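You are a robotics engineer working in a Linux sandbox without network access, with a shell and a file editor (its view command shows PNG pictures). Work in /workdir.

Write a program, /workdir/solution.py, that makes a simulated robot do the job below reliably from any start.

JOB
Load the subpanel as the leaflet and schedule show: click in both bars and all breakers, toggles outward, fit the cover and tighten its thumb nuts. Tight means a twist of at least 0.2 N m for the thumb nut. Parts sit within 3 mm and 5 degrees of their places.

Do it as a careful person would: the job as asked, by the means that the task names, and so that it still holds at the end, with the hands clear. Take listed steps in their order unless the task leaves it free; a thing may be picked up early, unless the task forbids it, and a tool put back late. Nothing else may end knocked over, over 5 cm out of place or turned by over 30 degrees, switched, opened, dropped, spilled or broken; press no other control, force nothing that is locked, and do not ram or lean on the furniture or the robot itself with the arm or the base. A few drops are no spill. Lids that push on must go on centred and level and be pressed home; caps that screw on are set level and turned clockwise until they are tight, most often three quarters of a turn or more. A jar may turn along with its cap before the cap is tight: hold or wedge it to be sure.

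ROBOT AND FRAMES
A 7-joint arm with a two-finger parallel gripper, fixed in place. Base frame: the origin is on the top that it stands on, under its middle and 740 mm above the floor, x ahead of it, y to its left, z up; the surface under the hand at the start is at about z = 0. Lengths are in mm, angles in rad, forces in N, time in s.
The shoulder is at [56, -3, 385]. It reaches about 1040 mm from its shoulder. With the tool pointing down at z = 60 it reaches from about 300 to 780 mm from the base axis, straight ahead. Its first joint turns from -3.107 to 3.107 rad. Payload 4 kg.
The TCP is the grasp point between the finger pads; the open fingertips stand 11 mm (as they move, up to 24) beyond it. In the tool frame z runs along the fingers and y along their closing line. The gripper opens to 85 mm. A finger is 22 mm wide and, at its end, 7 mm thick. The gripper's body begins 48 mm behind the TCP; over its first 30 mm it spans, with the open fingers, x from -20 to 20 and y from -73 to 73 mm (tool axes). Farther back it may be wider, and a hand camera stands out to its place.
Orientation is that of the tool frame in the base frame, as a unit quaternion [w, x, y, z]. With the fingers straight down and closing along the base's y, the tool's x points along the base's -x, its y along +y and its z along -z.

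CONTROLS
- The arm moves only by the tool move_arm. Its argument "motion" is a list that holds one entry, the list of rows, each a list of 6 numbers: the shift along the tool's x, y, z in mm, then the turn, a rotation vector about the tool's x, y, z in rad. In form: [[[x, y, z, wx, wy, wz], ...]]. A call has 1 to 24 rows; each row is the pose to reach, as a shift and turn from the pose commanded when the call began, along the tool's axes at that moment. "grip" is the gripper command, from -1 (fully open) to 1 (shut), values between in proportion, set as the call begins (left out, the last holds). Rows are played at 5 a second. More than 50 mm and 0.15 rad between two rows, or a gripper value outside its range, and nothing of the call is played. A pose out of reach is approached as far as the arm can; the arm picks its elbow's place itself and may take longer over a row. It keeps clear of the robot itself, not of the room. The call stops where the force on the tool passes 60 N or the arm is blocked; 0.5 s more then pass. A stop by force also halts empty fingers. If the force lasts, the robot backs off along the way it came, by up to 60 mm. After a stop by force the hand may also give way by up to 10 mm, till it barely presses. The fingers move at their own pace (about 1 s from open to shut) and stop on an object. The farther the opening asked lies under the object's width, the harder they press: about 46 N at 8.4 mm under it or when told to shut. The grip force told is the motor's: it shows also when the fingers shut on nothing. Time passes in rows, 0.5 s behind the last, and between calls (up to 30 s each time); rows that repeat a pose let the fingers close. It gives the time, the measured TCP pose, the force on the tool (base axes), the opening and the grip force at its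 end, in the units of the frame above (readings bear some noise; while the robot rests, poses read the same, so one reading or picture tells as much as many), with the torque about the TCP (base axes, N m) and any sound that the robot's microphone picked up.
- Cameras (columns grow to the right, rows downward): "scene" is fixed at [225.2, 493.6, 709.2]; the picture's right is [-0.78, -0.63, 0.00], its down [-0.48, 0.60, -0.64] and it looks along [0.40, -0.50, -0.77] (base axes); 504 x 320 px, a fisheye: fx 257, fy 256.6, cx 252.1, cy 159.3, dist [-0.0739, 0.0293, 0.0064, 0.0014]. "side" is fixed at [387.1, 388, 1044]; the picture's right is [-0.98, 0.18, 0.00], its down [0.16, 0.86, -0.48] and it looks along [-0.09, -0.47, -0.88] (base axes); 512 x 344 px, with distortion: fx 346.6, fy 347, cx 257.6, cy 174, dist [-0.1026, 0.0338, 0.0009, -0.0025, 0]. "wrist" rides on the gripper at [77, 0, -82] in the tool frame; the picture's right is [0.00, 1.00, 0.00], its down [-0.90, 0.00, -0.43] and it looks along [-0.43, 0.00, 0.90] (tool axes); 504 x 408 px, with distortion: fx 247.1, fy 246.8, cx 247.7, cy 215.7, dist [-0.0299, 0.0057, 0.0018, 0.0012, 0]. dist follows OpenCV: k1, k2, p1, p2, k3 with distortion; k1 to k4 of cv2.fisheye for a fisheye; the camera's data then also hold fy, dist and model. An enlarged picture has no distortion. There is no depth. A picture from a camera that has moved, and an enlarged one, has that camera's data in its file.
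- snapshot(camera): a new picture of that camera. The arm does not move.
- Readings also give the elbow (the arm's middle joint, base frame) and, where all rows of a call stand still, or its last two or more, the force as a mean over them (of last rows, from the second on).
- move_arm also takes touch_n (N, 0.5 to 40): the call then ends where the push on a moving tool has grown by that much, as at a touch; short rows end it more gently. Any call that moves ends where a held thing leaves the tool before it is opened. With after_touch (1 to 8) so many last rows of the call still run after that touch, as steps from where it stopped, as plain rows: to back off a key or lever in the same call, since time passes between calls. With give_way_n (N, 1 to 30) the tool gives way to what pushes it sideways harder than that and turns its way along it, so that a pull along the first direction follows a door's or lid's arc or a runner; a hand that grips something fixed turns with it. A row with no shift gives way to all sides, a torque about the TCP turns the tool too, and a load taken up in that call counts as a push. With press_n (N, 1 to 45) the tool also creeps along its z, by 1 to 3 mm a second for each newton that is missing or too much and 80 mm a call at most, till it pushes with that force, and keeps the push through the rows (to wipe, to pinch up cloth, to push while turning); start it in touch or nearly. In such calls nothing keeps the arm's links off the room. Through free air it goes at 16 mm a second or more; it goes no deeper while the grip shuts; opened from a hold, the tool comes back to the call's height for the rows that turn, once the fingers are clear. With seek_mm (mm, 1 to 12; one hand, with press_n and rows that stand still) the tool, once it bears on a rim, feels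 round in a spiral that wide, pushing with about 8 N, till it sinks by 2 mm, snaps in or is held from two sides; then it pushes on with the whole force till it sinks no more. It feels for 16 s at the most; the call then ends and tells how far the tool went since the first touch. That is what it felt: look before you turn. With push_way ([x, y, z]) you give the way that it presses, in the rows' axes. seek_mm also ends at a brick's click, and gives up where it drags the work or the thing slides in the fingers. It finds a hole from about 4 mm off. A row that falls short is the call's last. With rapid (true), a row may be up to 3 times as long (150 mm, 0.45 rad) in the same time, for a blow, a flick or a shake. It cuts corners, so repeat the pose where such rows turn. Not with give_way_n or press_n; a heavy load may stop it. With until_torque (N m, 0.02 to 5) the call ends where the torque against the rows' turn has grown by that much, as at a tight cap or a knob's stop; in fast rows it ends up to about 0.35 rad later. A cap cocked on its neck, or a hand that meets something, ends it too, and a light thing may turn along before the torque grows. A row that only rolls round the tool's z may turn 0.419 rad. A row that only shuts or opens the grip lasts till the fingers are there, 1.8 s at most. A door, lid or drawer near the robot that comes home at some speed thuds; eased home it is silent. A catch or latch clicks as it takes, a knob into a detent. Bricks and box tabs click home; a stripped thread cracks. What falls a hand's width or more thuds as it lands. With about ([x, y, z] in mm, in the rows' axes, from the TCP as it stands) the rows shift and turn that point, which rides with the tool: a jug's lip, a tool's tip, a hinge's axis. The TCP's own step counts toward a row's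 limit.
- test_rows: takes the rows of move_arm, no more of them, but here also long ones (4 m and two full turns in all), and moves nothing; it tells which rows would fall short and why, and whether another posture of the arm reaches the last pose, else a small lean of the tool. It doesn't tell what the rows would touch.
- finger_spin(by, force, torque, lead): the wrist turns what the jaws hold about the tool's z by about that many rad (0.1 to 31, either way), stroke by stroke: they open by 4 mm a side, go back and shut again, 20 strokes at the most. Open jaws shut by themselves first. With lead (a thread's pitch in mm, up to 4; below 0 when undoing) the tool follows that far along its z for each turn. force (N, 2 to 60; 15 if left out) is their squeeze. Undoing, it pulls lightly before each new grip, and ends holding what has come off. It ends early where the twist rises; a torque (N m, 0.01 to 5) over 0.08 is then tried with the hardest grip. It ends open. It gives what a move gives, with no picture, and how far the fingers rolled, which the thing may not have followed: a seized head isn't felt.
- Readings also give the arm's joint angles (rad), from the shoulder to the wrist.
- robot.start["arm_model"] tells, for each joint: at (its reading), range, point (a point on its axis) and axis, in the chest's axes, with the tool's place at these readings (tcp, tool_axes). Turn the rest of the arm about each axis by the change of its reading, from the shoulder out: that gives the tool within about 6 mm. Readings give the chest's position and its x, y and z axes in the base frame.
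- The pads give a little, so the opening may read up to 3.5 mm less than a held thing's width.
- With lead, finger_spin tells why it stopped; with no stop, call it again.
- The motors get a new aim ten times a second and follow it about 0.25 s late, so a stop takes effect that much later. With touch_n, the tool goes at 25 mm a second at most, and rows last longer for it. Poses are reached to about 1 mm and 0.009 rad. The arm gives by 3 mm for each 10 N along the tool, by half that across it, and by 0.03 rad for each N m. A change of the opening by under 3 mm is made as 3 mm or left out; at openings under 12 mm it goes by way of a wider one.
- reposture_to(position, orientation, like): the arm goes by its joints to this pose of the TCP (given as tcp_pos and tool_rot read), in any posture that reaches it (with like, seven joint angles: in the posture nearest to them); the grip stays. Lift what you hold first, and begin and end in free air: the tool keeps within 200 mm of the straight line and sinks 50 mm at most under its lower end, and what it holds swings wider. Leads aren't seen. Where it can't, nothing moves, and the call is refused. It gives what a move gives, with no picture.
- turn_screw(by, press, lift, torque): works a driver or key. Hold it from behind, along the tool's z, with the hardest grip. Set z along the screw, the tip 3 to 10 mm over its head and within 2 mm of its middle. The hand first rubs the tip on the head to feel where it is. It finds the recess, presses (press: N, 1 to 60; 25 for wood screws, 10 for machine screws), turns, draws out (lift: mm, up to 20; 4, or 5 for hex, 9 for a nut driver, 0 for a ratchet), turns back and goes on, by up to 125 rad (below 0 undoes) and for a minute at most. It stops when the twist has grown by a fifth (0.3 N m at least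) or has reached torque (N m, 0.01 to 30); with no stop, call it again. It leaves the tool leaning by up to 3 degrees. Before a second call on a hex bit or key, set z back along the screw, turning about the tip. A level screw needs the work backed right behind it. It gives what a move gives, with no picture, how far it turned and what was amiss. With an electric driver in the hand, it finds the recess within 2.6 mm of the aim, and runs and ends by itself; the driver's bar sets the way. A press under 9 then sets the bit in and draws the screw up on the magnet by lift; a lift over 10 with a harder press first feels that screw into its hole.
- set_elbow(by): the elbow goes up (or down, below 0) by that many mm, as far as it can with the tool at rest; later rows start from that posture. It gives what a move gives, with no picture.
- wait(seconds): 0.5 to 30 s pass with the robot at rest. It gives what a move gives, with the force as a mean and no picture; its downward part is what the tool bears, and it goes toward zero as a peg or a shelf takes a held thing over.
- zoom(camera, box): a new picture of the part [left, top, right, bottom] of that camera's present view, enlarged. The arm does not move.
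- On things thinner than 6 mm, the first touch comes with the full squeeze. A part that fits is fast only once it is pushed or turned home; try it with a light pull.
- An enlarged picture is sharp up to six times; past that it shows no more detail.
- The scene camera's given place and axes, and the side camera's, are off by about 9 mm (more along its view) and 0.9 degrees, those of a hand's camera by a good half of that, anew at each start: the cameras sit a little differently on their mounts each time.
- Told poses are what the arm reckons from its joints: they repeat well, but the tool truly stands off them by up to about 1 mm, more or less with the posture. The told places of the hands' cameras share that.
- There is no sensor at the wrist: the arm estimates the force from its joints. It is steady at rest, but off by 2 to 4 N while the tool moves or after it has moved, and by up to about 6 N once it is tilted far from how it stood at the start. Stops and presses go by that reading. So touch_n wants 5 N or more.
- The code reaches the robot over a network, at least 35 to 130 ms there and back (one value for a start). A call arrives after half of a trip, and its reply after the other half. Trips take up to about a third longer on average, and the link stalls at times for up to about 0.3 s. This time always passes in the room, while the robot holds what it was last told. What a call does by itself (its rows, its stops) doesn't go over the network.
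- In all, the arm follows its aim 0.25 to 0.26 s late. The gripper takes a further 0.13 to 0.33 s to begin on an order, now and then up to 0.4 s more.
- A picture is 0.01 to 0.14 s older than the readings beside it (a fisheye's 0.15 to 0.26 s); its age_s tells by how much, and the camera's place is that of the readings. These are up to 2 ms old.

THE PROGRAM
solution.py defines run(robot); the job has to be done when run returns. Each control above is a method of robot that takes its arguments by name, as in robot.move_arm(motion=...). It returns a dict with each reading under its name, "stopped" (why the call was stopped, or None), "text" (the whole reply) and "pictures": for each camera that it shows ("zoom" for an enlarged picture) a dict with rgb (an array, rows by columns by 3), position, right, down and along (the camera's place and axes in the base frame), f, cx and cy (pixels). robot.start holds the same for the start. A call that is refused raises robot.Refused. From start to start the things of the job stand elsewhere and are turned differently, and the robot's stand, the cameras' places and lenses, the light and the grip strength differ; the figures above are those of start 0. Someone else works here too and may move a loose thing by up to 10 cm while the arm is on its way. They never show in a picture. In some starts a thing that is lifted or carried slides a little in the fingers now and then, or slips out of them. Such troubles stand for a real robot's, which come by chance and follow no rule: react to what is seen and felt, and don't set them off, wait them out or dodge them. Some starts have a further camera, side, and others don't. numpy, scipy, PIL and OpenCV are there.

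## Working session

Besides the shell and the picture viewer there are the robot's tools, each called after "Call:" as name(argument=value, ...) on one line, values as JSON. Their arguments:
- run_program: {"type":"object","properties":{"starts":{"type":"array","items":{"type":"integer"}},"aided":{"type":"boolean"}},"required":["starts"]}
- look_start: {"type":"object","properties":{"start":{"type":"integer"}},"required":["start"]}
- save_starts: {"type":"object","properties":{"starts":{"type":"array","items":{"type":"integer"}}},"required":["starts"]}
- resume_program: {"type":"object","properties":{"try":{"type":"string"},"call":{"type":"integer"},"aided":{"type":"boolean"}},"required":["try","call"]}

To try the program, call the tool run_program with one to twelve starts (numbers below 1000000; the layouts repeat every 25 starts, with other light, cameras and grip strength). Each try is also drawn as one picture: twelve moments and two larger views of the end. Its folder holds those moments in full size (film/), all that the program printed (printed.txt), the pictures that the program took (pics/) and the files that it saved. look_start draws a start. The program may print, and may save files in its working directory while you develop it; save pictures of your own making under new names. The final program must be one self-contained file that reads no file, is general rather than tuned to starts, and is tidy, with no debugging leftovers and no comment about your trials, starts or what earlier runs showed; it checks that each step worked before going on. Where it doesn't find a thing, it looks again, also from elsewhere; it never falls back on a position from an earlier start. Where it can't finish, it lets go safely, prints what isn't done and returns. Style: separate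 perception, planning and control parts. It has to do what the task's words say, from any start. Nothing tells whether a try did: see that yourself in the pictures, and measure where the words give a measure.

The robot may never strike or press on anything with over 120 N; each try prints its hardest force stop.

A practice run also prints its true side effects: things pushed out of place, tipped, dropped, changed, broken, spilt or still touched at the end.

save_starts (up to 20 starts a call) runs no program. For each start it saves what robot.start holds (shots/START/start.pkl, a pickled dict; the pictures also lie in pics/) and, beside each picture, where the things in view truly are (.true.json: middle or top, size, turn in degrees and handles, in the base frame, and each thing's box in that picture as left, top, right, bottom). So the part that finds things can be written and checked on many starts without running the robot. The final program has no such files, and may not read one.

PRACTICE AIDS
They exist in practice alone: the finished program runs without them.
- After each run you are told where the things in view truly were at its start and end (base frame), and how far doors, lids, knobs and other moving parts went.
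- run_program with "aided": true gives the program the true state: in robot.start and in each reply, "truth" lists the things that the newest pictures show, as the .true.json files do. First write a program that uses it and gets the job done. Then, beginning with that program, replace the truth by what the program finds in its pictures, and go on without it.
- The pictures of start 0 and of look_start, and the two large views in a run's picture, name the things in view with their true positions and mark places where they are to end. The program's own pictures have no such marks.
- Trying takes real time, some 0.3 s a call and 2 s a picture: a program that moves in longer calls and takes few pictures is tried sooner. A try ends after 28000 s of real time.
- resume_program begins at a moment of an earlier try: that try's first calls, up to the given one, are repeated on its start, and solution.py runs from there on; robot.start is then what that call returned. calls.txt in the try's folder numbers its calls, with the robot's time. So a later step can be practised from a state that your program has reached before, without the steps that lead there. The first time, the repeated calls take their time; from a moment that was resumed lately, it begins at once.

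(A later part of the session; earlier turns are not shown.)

```bash
cd /workdir && wc -l src/*.py && cat src/a_geometry.py src/b_things.py
```

```text
  204 src/a_geometry.py
  311 src/b_things.py
  239 src/c_vision.py
  325 src/d_search.py
  289 src/e_plan.py
  135 src/f_control.py
  377 src/g_job.py
 1880 total
"""Loads the subpanel: both bars, twelve breakers, the cover and its two thumb nuts.

The file has five parts: geometry, the job's things, perception, planning and control.
Lengths are in mm. A pose is a 4 x 4 matrix in the base frame unless said otherwise.
"""
import itertools
from contextlib import suppress
from dataclasses import dataclass, field, replace
from functools import lru_cache

import cv2
import numpy as np
from scipy.sparse.csgraph import dijkstra
from scipy.spatial.transform import Rotation

# ======================================================================================
# Geometry
# ======================================================================================

X, Y, Z = np.eye(3)
SAME = np.eye(4)


def unit(v):
    v = np.asarray(v, float)
    return v / (np.linalg.norm(v, axis=-1, keepdims=True) + 1e-12)


def shift(*offset):
    pose = np.eye(4)
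    pose[:3, 3] = np.ravel(offset)
    return pose


def twist(rotvec):
    pose = np.eye(4)
    pose[:3, :3] = cv2.Rodrigues(np.asarray(rotvec, float))[0]
    return pose


def turn(axis, degrees):
    return twist(unit(axis) * np.radians(degrees))


def frame(origin, x_axis, z_axis):
    """The pose with this z axis whose x axis is as near to the given one as can be."""
    z = unit(z_axis)
    x = unit(x_axis - z * np.dot(x_axis, z))
    pose = shift(origin)
    pose[:3, :3] = np.column_stack([x, np.cross(z, x), z])
    return pose


def about(point, motion):
    """The motion carried out about a point instead of the origin."""
    return shift(point) @ motion @ shift(-np.asarray(point))


def inverse(pose):
    return np.linalg.inv(pose)


def apply(pose, points):
    return np.asarray(points, float) @ pose[:3, :3].T + pose[:3, 3]


def rotvec(pose):
    return Rotation.from_matrix(pose[..., :3, :3]).as_rotvec()


def difference(a, b):
    """Distance (mm) and angle (degrees) between two poses."""
    return np.linalg.norm(a[:3, 3] - b[:3, 3]), np.degrees(np.linalg.norm(rotvec(inverse(a) @ b)))


def blend(a, b, share):
    pose = a @ twist(share * rotvec(inverse(a) @ b))
    pose[:3, 3] = a[:3, 3] + share * (b[:3, 3] - a[:3, 3])
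    return pose


def heading(degrees):
    return np.array([np.cos(np.radians(degrees)), np.sin(np.radians(degrees)), 0.0])


def bearing(v):
    return np.degrees(np.arctan2(v[1], v[0]))


CUBE = np.array(list(itertools.product((-1.0, 1.0), repeat=3)))


class Boxes:
    """A solid made of boxes, each with its middle, half sizes and axes."""

    def __init__(self, middle=(), half=(), axes=None):
        self.middle = np.reshape(middle, (-1, 3)).astype(float)
        self.half = np.reshape(half, (-1, 3)).astype(float)
        self.axes = np.tile(np.eye(3), (len(self), 1, 1)) if axes is None else axes

    def __len__(self):
        return len(self.middle)

    def __getitem__(self, which):
        return Boxes(self.middle[which], self.half[which], self.axes[which].reshape(-1, 3, 3))

    def __add__(self, other):
        return Boxes(np.vstack([self.middle, other.middle]), np.vstack([self.half, other.half]),
                     np.vstack([self.axes, other.axes]))

    def at(self, pose):
        return Boxes(apply(pose, self.middle), self.half, pose[:3, :3] @ self.axes)

    def grown(self, margin):
        return Boxes(self.middle, self.half + margin, self.axes)

    def corners(self):
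        offsets = (CUBE * self.half[:, None]) @ self.axes.transpose(0, 2, 1)
        return (self.middle[:, None] + offsets).reshape(-1, 3)

    def faces(self, share):
        """Nine points on the middle part of each face, and the face's normal at each."""
        spots = np.array([np.roll([side, a, b], axis) for axis in range(3) for side in (-1, 1)
                          for a in (-share, 0, share) for b in (-share, 0, share)])
        normals = np.trunc(spots) @ self.axes.transpose(0, 2, 1)
        points = self.middle[:, None] + (spots * self.half[:, None]) @ self.axes.transpose(0, 2, 1) + 0.2 * normals
        return points.reshape(-1, 3), normals.reshape(-1, 3)

    def local(self, points):
        """Points (p, 3) in each box's own frame: (boxes, 3, p)."""
        return self.axes.transpose(0, 2, 1) @ (points.T - self.middle[..., None])

    def distance(self, points):
        """Distance of each point from each box: (boxes, p)."""
        return np.linalg.norm(np.maximum(abs(self.local(points)) - self.half[..., None], 0), axis=1)

    def pierced(self, starts, ends):
        """How far along each line it last leaves the solid, as a share of the line; 0 if it misses."""
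        start = self.local(starts)
        way = self.local(ends) - start + 1e-9
        centre, spread = -start / way, self.half[..., None] / abs(way)
        enter, leave = (centre - spread).max(1), (centre + spread).min(1)
        return np.where((enter < leave) & (enter < 1), leave, 0).max(0, initial=0)

    def hide(self, points, eye):
        """Tells for each point whether the solid lies between it and the eye."""
        return self.pierced(points, eye[None]) > 0

    def top(self, points):
        """How high the solid reaches above each point."""
        return 2000 * self.pierced(points, points + 2000 * Z)

    def gaps(self, poses, other, enough=30.0):
        """Gap of this solid at each pose to another solid, up to `enough`; below 0 they overlap."""
        poses = np.reshape(poses, (-1, 4, 4))
        result = np.full(len(poses), float(enough))
        middle = self.middle @ poses[:, :3, :3].transpose(0, 2, 1) + poses[:, None, :3, 3]
        reach = np.linalg.norm(self.half, axis=1) + enough
        low, high = (middle - reach[:, None]).min((0, 1)), (middle + reach[:, None]).max((0, 1))
        extent = (abs(other.axes) @ other.half[:, :, None])[..., 0]
        other = other[((other.middle + extent > low) & (other.middle - extent < high)).all(1)]
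        if not len(other):
            return result
        near = other.distance(middle.reshape(-1, 3)).reshape(len(other), len(poses), -1) < reach
        j, n, i = np.nonzero(near)
        back = other.axes[j].transpose(0, 2, 1)
        offset = (back @ (middle[n, i] - other.middle[j])[..., None])[..., 0]
        axes = back @ poses[n, :3, :3] @ self.axes[i]
        np.minimum.at(result, n, separation(offset, axes, self.half[i], other.half[j], enough))
        return result


def separation(offset, axes, half, fixed_half, enough):
    """Separating-axis gap of pairs of boxes; the first is given in the frame of the second."""
    size = abs(axes)
    gap = np.maximum(
        (abs(offset) - fixed_half - np.einsum('nij,nj->ni', size, half)).max(1),
        (abs(np.einsum('nij,ni->nj', axes, offset)) - half - np.einsum('nij,ni->nj', size, fixed_half)).max(1))
    close = gap < enough
    t, r, s, a, b = offset[close, :, None], axes[close], size[close], fixed_half[close, :, None], half[close, None]
    p, q = [1, 2, 0], [2, 0, 1]
    crossed = (abs(t[:, q] * r[:, p] - t[:, p] * r[:, q]) - a[:, p] * s[:, q] - a[:, q] * s[:, p]
               - b[:, :, p] * s[:, :, q] - b[:, :, q] * s[:, :, p])
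    sine = np.sqrt(np.maximum(1 - r * r, 1e-9))
    gap[close] = np.maximum(gap[close], np.where(sine > 0.05, crossed / sine, -np.inf).max((1, 2)))
    return gap


def box(x, y, z):
    """One box from its three spans; a single number stands for a span about zero."""
    spans = np.array([(-s, s) if np.isscalar(s) else s for s in (x, y, z)], float)
    return Boxes(spans.mean(1), abs(spans[:, 1] - spans[:, 0]) / 2)


def solid(*parts):
    return sum(parts, Boxes())


def mirrored(boxes, axis):
    """The solid together with its mirror image across the plane normal to an axis."""
    flip = np.diag(1 - 2 * axis)
    return boxes + Boxes(boxes.middle @ flip, boxes.half, flip @ boxes.axes @ flip)


# ======================================================================================
# The robot's and the job's things
# ======================================================================================

FULL_OPENING = 85.0
CAMERA_ON_TOOL = frame([76.9, 0, -81.4], Y, np.array([-0.4303, 0, 0.9027]))


def fingertip(opening):
    """How far the fingertips stand beyond the TCP: they swing forward as they close."""
    return np.sqrt(57.5 ** 2 - (opening / 2 - 5.5) ** 2) - 33.2


def link(a, b, half_width, half_thickness):
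    """A finger link between two (y, z) points of the tool frame."""
    a, b = np.array([0, *a]), np.array([0, *b])
    return box(half_width, half_thickness, np.linalg.norm(b - a) / 2).at(frame((a + b) / 2, X, b - a))


@lru_cache(maxsize=None)
def fingers(opening):
    pad, tip = opening / 2, fingertip(opening)
    swing = np.arccos((pad - 5.5) / 57.5) - 0.98
    knuckle = (30.6 + 31.8 * np.cos(swing), 31.8 * np.sin(swing) - 83.3)
    return mirrored(solid(
        box(11, (pad, pad + 7.5), (tip - 15, tip)),
        box(11, (pad, pad + 13), (tip - 38, tip - 15)),
        box(14, (pad + 1, pad + 15), (tip - 52, tip - 37)),
        link((pad + 8, tip - 42), (pad + 30, tip - 51), 14, 7),
        link((13, -78), (pad + 8, tip - 44), 20, 6),
        link((pad + 26, tip - 51), knuckle, 14, 7),
        box(14, (25, knuckle[0] + 7), (-95, knuckle[1] + 5))), Y)


@lru_cache(maxsize=None)
def hand(opening):
    """Fingers, palm, camera and wrist in the tool frame."""
    return fingers(opening) + solid(box(30, 38, (-90, -64)), box(39, 39, (-150, -90)), box(42, 42, (-350, -150)),
                                    box((35, 102), 26, (-135, -70)), box((35, 85), 46, (-185, -145)))


class Shape:
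    """A solid with points along the edges that a camera can see on it: those of its boxes, and
    rings (middle, radius, normal). `warm` is the part that is copper or yellow; the rest is grey."""

    def __init__(self, body, step, bevel=0.0, rings=(), drawn=None, warm=Boxes()):
        self.body, self.warm = body, warm
        self.drawn = body if drawn is None else drawn
        corners = body.corners()
        self.low, self.high = corners.min(0), corners.max(0)
        self.middle, self.radius = (self.low + self.high) / 2, np.linalg.norm(self.high - self.low) / 2
        rows = [self.box_edges(step, bevel)] + [self.ring_edge(step, *ring) for ring in rings]
        self.sharp, self.points, pieces, self.discs = (np.vstack(column) for column in zip(*rows))
        self.tangents, self.lengths = unit(pieces), np.linalg.norm(pieces, axis=1)
        self.outline = ~self.discs.any(1)       # `discs` holds radius times normal for the small rings

    def box_edges(self, step, bevel):
        rows = []
        for middle, half, axes in zip(self.drawn.middle, self.drawn.half, self.drawn.axes):
            for along, s, t in itertools.product(range(3), (-1, 1), (-1, 1)):
                count = int(2 * (half[along] - 1) / step + 0.6)
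                u, v = s * axes[:, along - 1], t * axes[:, along - 2]
                for k in range(count):
                    run = (half[along] - 1) * ((2 * k + 1) / count - 1)
                    rows.append([middle + run * axes[:, along] + half[along - 1] * u + half[along - 2] * v,
                                 axes[:, along] * 2 * half[along] / count, u, v])
        point, piece, u, v = np.reshape(rows, (-1, 4, 3)).transpose(1, 0, 2)
        filled = sum((self.drawn.distance(point + 0.2 * (s * u + t * v)) == 0).any(0).astype(int)
                     for s, t in itertools.product((-1, 1), (-1, 1)))
        rounded = point - bevel * (u + v) * (filled == 1)[:, None]
        keep = filled % 2 == 1
        return point[keep], rounded[keep], piece[keep], 0 * point[keep]

    @staticmethod
    def ring_edge(step, middle, radius, normal=Z):
        pose = frame(middle, Y, normal)
        angles = np.linspace(0, 360, max(6, int(2 * np.pi * radius / step)), endpoint=False)
        points = apply(pose, [radius * heading(angle) for angle in angles])
        pieces = np.cross(normal, points - middle) * 2 * np.pi / len(angles)
        return points, points, pieces, np.tile(normal * radius * (radius < 5), (len(angles), 1))


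# The panel's frame: x to the right, y to the back where the lugs are, origin under its middle.
PITCH, COLUMN, SLOT_FLOOR = 25.4, 41.5, 14.0
BAR_COLUMN, BAR_FLOOR = 113.0, 38.0
STUD, STUD_TOP, COVER_SEAT = 107.0, 84.0, 66.0


def bar_holder(x, half_length):
    lips = mirrored(mirrored(box((7.7, 10.2), (20, half_length + 3.1), (BAR_FLOOR, 41.7)), X)
                    + box(7.7, (half_length + 0.7, half_length + 3.1), (BAR_FLOOR, 41.7)), Y)
    return (box(10.2, half_length + 3.1, (4, BAR_FLOOR)) + lips).at(shift(x, 0, 0))


def panel_shape():
    walls = mirrored(box((142.3, 144.8), 124.8, (4, 65.6)), X) + mirrored(box(142.3, (122.3, 124.8), (4, 65.6)), Y)
    slots = solid(box(84, 91, (4, SLOT_FLOOR)), mirrored(box((80.3, 84), 90, (SLOT_FLOOR, 21.4)), X),
                  *[box(80.3, (k * PITCH - 1, k * PITCH + 1), (SLOT_FLOOR, 18.8)) for k in np.arange(-3.5, 4)])
    bus = box(2.4, 89.5, (SLOT_FLOOR, 25.4))
    body = solid(box(144.8, 124.8, (0, 4)), walls, slots, bus, bar_holder(-BAR_COLUMN, 70),
                 bar_holder(BAR_COLUMN, 45), mirrored(box((27.3, 52.3), (98, 115), (4, 29)), X))
    studs = mirrored(box(5.5, (STUD - 5.5, STUD + 5.5), (4, COVER_SEAT))
                     + box(3, (STUD - 3, STUD + 3), (COVER_SEAT, STUD_TOP)), Y)
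    return Shape(body + studs + mirrored(box((33, 47), (100, 114), (29, 35)), X), step=9, drawn=body, warm=bus)


def cover_shape():
    plate = solid(mirrored(box((64.1, 145), 125, (0, 2)), X), mirrored(box(64.1, (91, 125), (0, 2)), Y),
                  box(19.1, 91, (0, 2)))
    holes = [(np.array([0, side * STUD, 2.0]), 3.9) for side in (-1, 1)]
    return Shape(plate + box(8, 66, (2, 18)), step=8, rings=holes, drawn=plate)


def breaker_shape(poles):
    """Origin under its middle; the toggle sits toward +x, which is to face outward."""
    half = poles * PITCH / 2 - 0.3
    body = solid(box(38, half - 1.4, (0, 5.4)), box(38, half, (5.4, 44)), box(21, half, (44, 58)),
                 box((1.2, 13.9), half - 4.3, (58, 68)))
    return Shape(body, step=4, bevel=0.35)


def bar_shape(length, terminals, copper):
    """Origin under its middle, long along y, the screws on top and the wire holes in the sides."""
    body, rings = box(7, length / 2, (0, 17)), []
    for y in 10.16 * (np.arange(terminals) - (terminals - 1) / 2):
        rings += [(np.array([0, y, 18]), 2.9)] + [(np.array([x, y, 8.5]), 1.9, X) for x in (-7, 7)]
    return Shape(body + box(3, length / 2 - 6, (17, 18)), step=4, bevel=0.15, rings=rings, drawn=body,
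                 warm=body if copper else Boxes())


def nut_shape():
    body = solid(*[box(12.4, 3.4, (0, 14)).at(turn(Z, angle)) for angle in range(0, 180, 30)])
    return Shape(body, step=2.5, drawn=Boxes(), rings=[(14 * Z, 12.7), (0 * Z, 12.7), (14 * Z, 3.2)], warm=body)


def board_shape(width, span, lean, foot, printed):
    """A sheet that leans back from its foot, which is the origin, with printed fields."""
    sheet = box(width / 2, span, (-3, 0)).at(turn(X, 90 - lean))
    fields = solid(*[box(across, up, (0, 0.3)) for across, up in printed]).at(turn(X, 90 - lean))
    return Shape(sheet + foot, step=10, drawn=sheet + fields)


PANEL, COVER, NUT = panel_shape(), cover_shape(), nut_shape()
SINGLE, DOUBLE = breaker_shape(1), breaker_shape(2)
LONG_BAR, SHORT_BAR = bar_shape(140, 13, copper=False), bar_shape(90, 8, copper=True)
LEAFLET = board_shape(420, (8, 308), 30, box(210, (5, 190), (0, 8)), [(200, (102, 189))])
SCHEDULE_BOARD = board_shape(220, (15, 315), 25, box(80, (-8, 70), (0, 20)),
                             [((-99, -5), (66, 121)), ((-99, -5), (150, 231)),
                              ((5, 99), (39, 66)), ((5, 99), (94, 176))])
STAND = solid(box((-90, 121), (-130, 216), (67, 101)), box(22, 22, (101, 1200)).at(shift(-55, 161, 0)),
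              *[box(127, 34, (0, 67)).at(turn(Z, angle)) for angle in range(0, 180, 30)],
              box(50, 50, (101, 440)).at(shift(60, 0, 0)))
PANEL_HULL = box(144.8, 124.8, (0, 65.6))
# The work keeps within this far of the panel, which stands in the middle of the worktop.
FENCE = mirrored(box((670, 2000), 2000, (0, 1200)), X) + mirrored(box(670, (540, 2000), (0, 1200)), Y)


def resting(shape, tip):
    """The pose in which the shape, tipped over like this, lies on the table above the origin."""
    corners = apply(tip, shape.body.corners())
    middle = (corners.min(0) + corners.max(0)) / 2
    return shift(-middle[0], -middle[1], -corners[:, 2].min()) @ tip


@dataclass(eq=False)
class Grip:
    pose: np.ndarray        # of the tool, in the part's frame
    width: float
    drawback: float = 0.0
    firm: bool = True       # whether the part can be pressed home by it

    def opening(self, in_panel=False):
        """How far the fingers stand open to come to the part and to leave it."""
        return int(min(self.width + (6 if in_panel else 12), FULL_OPENING))


def pinches(closing, width, toward_hand, tip, drawback=0.0, firm=True):
    """The two grips, one for each side of the camera, that put the fingertips' middle at `tip`."""
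    return [Grip(frame(tip + fingertip(width) * toward_hand, side * np.cross(closing, toward_hand), -toward_hand),
                 width, drawback, firm) for side in (1, -1)]


def sine_cosine(degrees):
    return np.sin(np.radians(degrees)), np.cos(np.radians(degrees))


def breaker_grips(shape):
    """By the ends of the raised block, either within its width, to go in beside a neighbour, or
    clear of the table when it lies on its side; or else by the body or a shoulder."""
    half, grips = shape.high[1], pinches(X, 42, Z, 45.7 * Z)
    for side, angle in itertools.product((-1, 1), (8, 15, 22, 30, 37)):
        sin, cos = sine_cosine(angle)
        across = min(0, half - 1.7 - 11 * cos - 12.3 * sin / cos)
        grips += pinches(X, 42, side * sin * Y + cos * Z, side * across * Y + (45.7 + 11 * sin) * Z, 0.5 * sin * cos)
    for side, angle in itertools.product((-1, 1), range(0, 136, 15)):
        sin, cos = sine_cosine(angle)
        across = max(3.5 - half + 11 * abs(cos), half - 25)
        if 15 <= angle <= 105:
            tip = side * across * Y + (45.7 + 11 * sin + 1.3 * max(0, -cos) * (half - across)) * Z
            grips += pinches(X, 42, side * sin * Y + cos * Z, tip, 0.5 * abs(cos))
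        grips += pinches(X, 76, side * sin * Y + cos * Z, side * across * Y + 26 * Z, 0.8, False)
        grips += pinches(Y, 2 * half, side * sin * X + cos * Z, 12 * side * sin * X + (26 + 10 * cos) * Z, 0.8, False)
    for side, end, angle in itertools.product((-1, 1), (-1, 1), range(0, 76, 15)):
        sin, cos = sine_cosine(angle)
        tip = end * (23 + 11 * cos) * X + side * max(3.5 - half + 11 * sin, half - 25) * Y + 22 * Z
        grips += pinches(Z, 44, end * sin * X + side * cos * Y, tip, 1.2, False)
    return grips


def bar_grips(shape):
    """By the sides, which fits into the holder, or by top and bottom."""
    grips, end = [], shape.high[1] - 12
    for angle, along in itertools.product(range(-60, 61, 15), (-end, -16, 0, 16, end)):
        sin, cos = sine_cosine(angle)
        rise, drawback = 11 * abs(sin), 0.6 * sin ** 2 + abs(along) / 40
        grips += pinches(X, 14, sin * Y + cos * Z, (along - 4 * sin) * Y + (4.5 + rise) * Z, drawback, abs(along) < 20)
        for side in (-1, 1):
            tip = (along - 4 * sin) * Y + side * (rise - 4.5) * X + 9 * Z
            grips += pinches(Z, 18, sin * Y + side * cos * X, tip, drawback, False)
    return grips


def tilted_grips(width, height, tilts, yaws):
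    """Grips from above across x, the fingertips' lowest corner at this height."""
    grips = []
    for tilt, yaw in itertools.product(tilts, yaws):
        (sin, cos), spin = sine_cosine(tilt), turn(Z, yaw)
        tip = -4 * sin * Y + (height + 11 * abs(sin)) * Z
        grips += pinches(apply(spin, X), width, apply(spin, sin * Y + cos * Z), apply(spin, tip), 2 * sin ** 2)
    return grips


@dataclass(eq=False)
class Model:
    """A shape of part, with the ways that it can be gripped, lie on the table, and be turned in its place."""
    shape: Shape
    grips: list
    yaws: tuple = (0,)
    lying: tuple = (SAME,)      # how it may be found
    fallen: tuple = ()          # how else it may lie after a fall
    parked: tuple = (SAME,)     # how it may be set down

    def rests(self, tips):
        return [resting(self.shape, tip) for tip in tips]


ON_SIDE, ON_END = (turn(X, 90), turn(X, -90)), (turn(Y, 90), turn(Y, -90))
ONE_POLE, TWO_POLE = (Model(shape, breaker_grips(shape), (0,), (SAME, *ON_SIDE), ON_END, (SAME, *ON_SIDE))
                      for shape in (SINGLE, DOUBLE))
LONG, SHORT = (Model(shape, bar_grips(shape), (0, 180), (SAME, turn(Y, 90)), (),
                     (SAME, turn(Y, 90), turn(Y, -90), turn(X, 90), turn(X, -90))) for shape in (LONG_BAR, SHORT_BAR))
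PLATE = Model(COVER, tilted_grips(16, 4.5, range(-40, 41, 10), [0]), (0, 180))
KNOB = Model(NUT, tilted_grips(25, 2.5, range(-40, 41, 10), range(0, 180, 30)), range(0, 360, 30))
BREAKERS, BARS = (ONE_POLE, TWO_POLE), (LONG, SHORT)
MODELS = (PLATE, *BREAKERS, *BARS, KNOB)


@dataclass(eq=False)
class Kind:
    """A kind of part. Breakers differ in how light the body is against the table, and in the
    toggle's shade against the body."""
    name: str
    model: Model
    lightness: float = None
    toggle: tuple = None


DRYER = Kind('dryer breaker', TWO_POLE, -0.55, (0.12, -0.05, 0.3))
RANGE = Kind('range breaker', TWO_POLE, 0.13, (-0.32, 0.97, -0.04))
FIFTEEN = Kind('15 A breaker', ONE_POLE, -0.55, (0.21, -0.49, -0.08))
TWENTY = Kind('20 A breaker', ONE_POLE, 0.13, (-0.45, 0.74, -0.29))
GROUND_FAULT = Kind('ground fault breaker', ONE_POLE, 0.5, (-1.3, 0.0, 0.0))
ARC_FAULT = Kind('arc fault breaker', ONE_POLE, 0.5, (-0.76, -0.14, -0.23))
NEUTRAL_BAR, GROUND_BAR = Kind('neutral bar', LONG), Kind('ground bar', SHORT)
PANEL_COVER, THUMB_NUT = Kind('cover', PLATE), Kind('thumb nut', KNOB)
KINDS = [DRYER, RANGE, FIFTEEN, TWENTY, GROUND_FAULT, ARC_FAULT, NEUTRAL_BAR, GROUND_BAR, PANEL_COVER, THUMB_NUT]


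@dataclass(eq=False)
class Place:
    """Where a part belongs, in the panel's frame."""
    kind: Kind
    pose: np.ndarray
    where: str


def column(name, side, kinds):
    """The places of one column of the schedule, from the lugs to the front, toggles outward."""
    places, edge = [], 3.5 * PITCH
    for number, kind in enumerate(kinds, 1):
        width = PITCH * (2 if kind.model is TWO_POLE else 1)
        pose = shift(side * COLUMN, edge - width / 2, SLOT_FLOOR) @ turn(Z, 90 - 90 * side)
        places.append(Place(kind, pose, f'{name} column, place {number}'))
        edge -= width
    return places


# In the leaflet's order.
PLACES = [Place(NEUTRAL_BAR, shift(-BAR_COLUMN, 0, BAR_FLOOR), 'left holder'),
          Place(GROUND_BAR, shift(BAR_COLUMN, 0, BAR_FLOOR), 'right holder'),
          *column('left', -1, [DRYER, FIFTEEN, GROUND_FAULT, FIFTEEN, FIFTEEN, GROUND_FAULT]),
          *column('right', 1, [TWENTY, ARC_FAULT, TWENTY, RANGE, ARC_FAULT, TWENTY]),
          Place(PANEL_COVER, shift(0, 0, COVER_SEAT), 'on the studs'),
          Place(THUMB_NUT, shift(0, STUD, COVER_SEAT + 2), 'back stud'),
          Place(THUMB_NUT, shift(0, -STUD, COVER_SEAT + 2), 'front stud')]



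# What shows of the loaded panel through the cover.
LOADED = Shape(solid(*(place.kind.model.shape.body.at(place.pose) for place in PLACES if place.kind.model in BREAKERS)),
               step=5, bevel=0.35, rings=[(np.array([0, side * STUD, STUD_TOP]), 3.0) for side in (-1, 1)])
```

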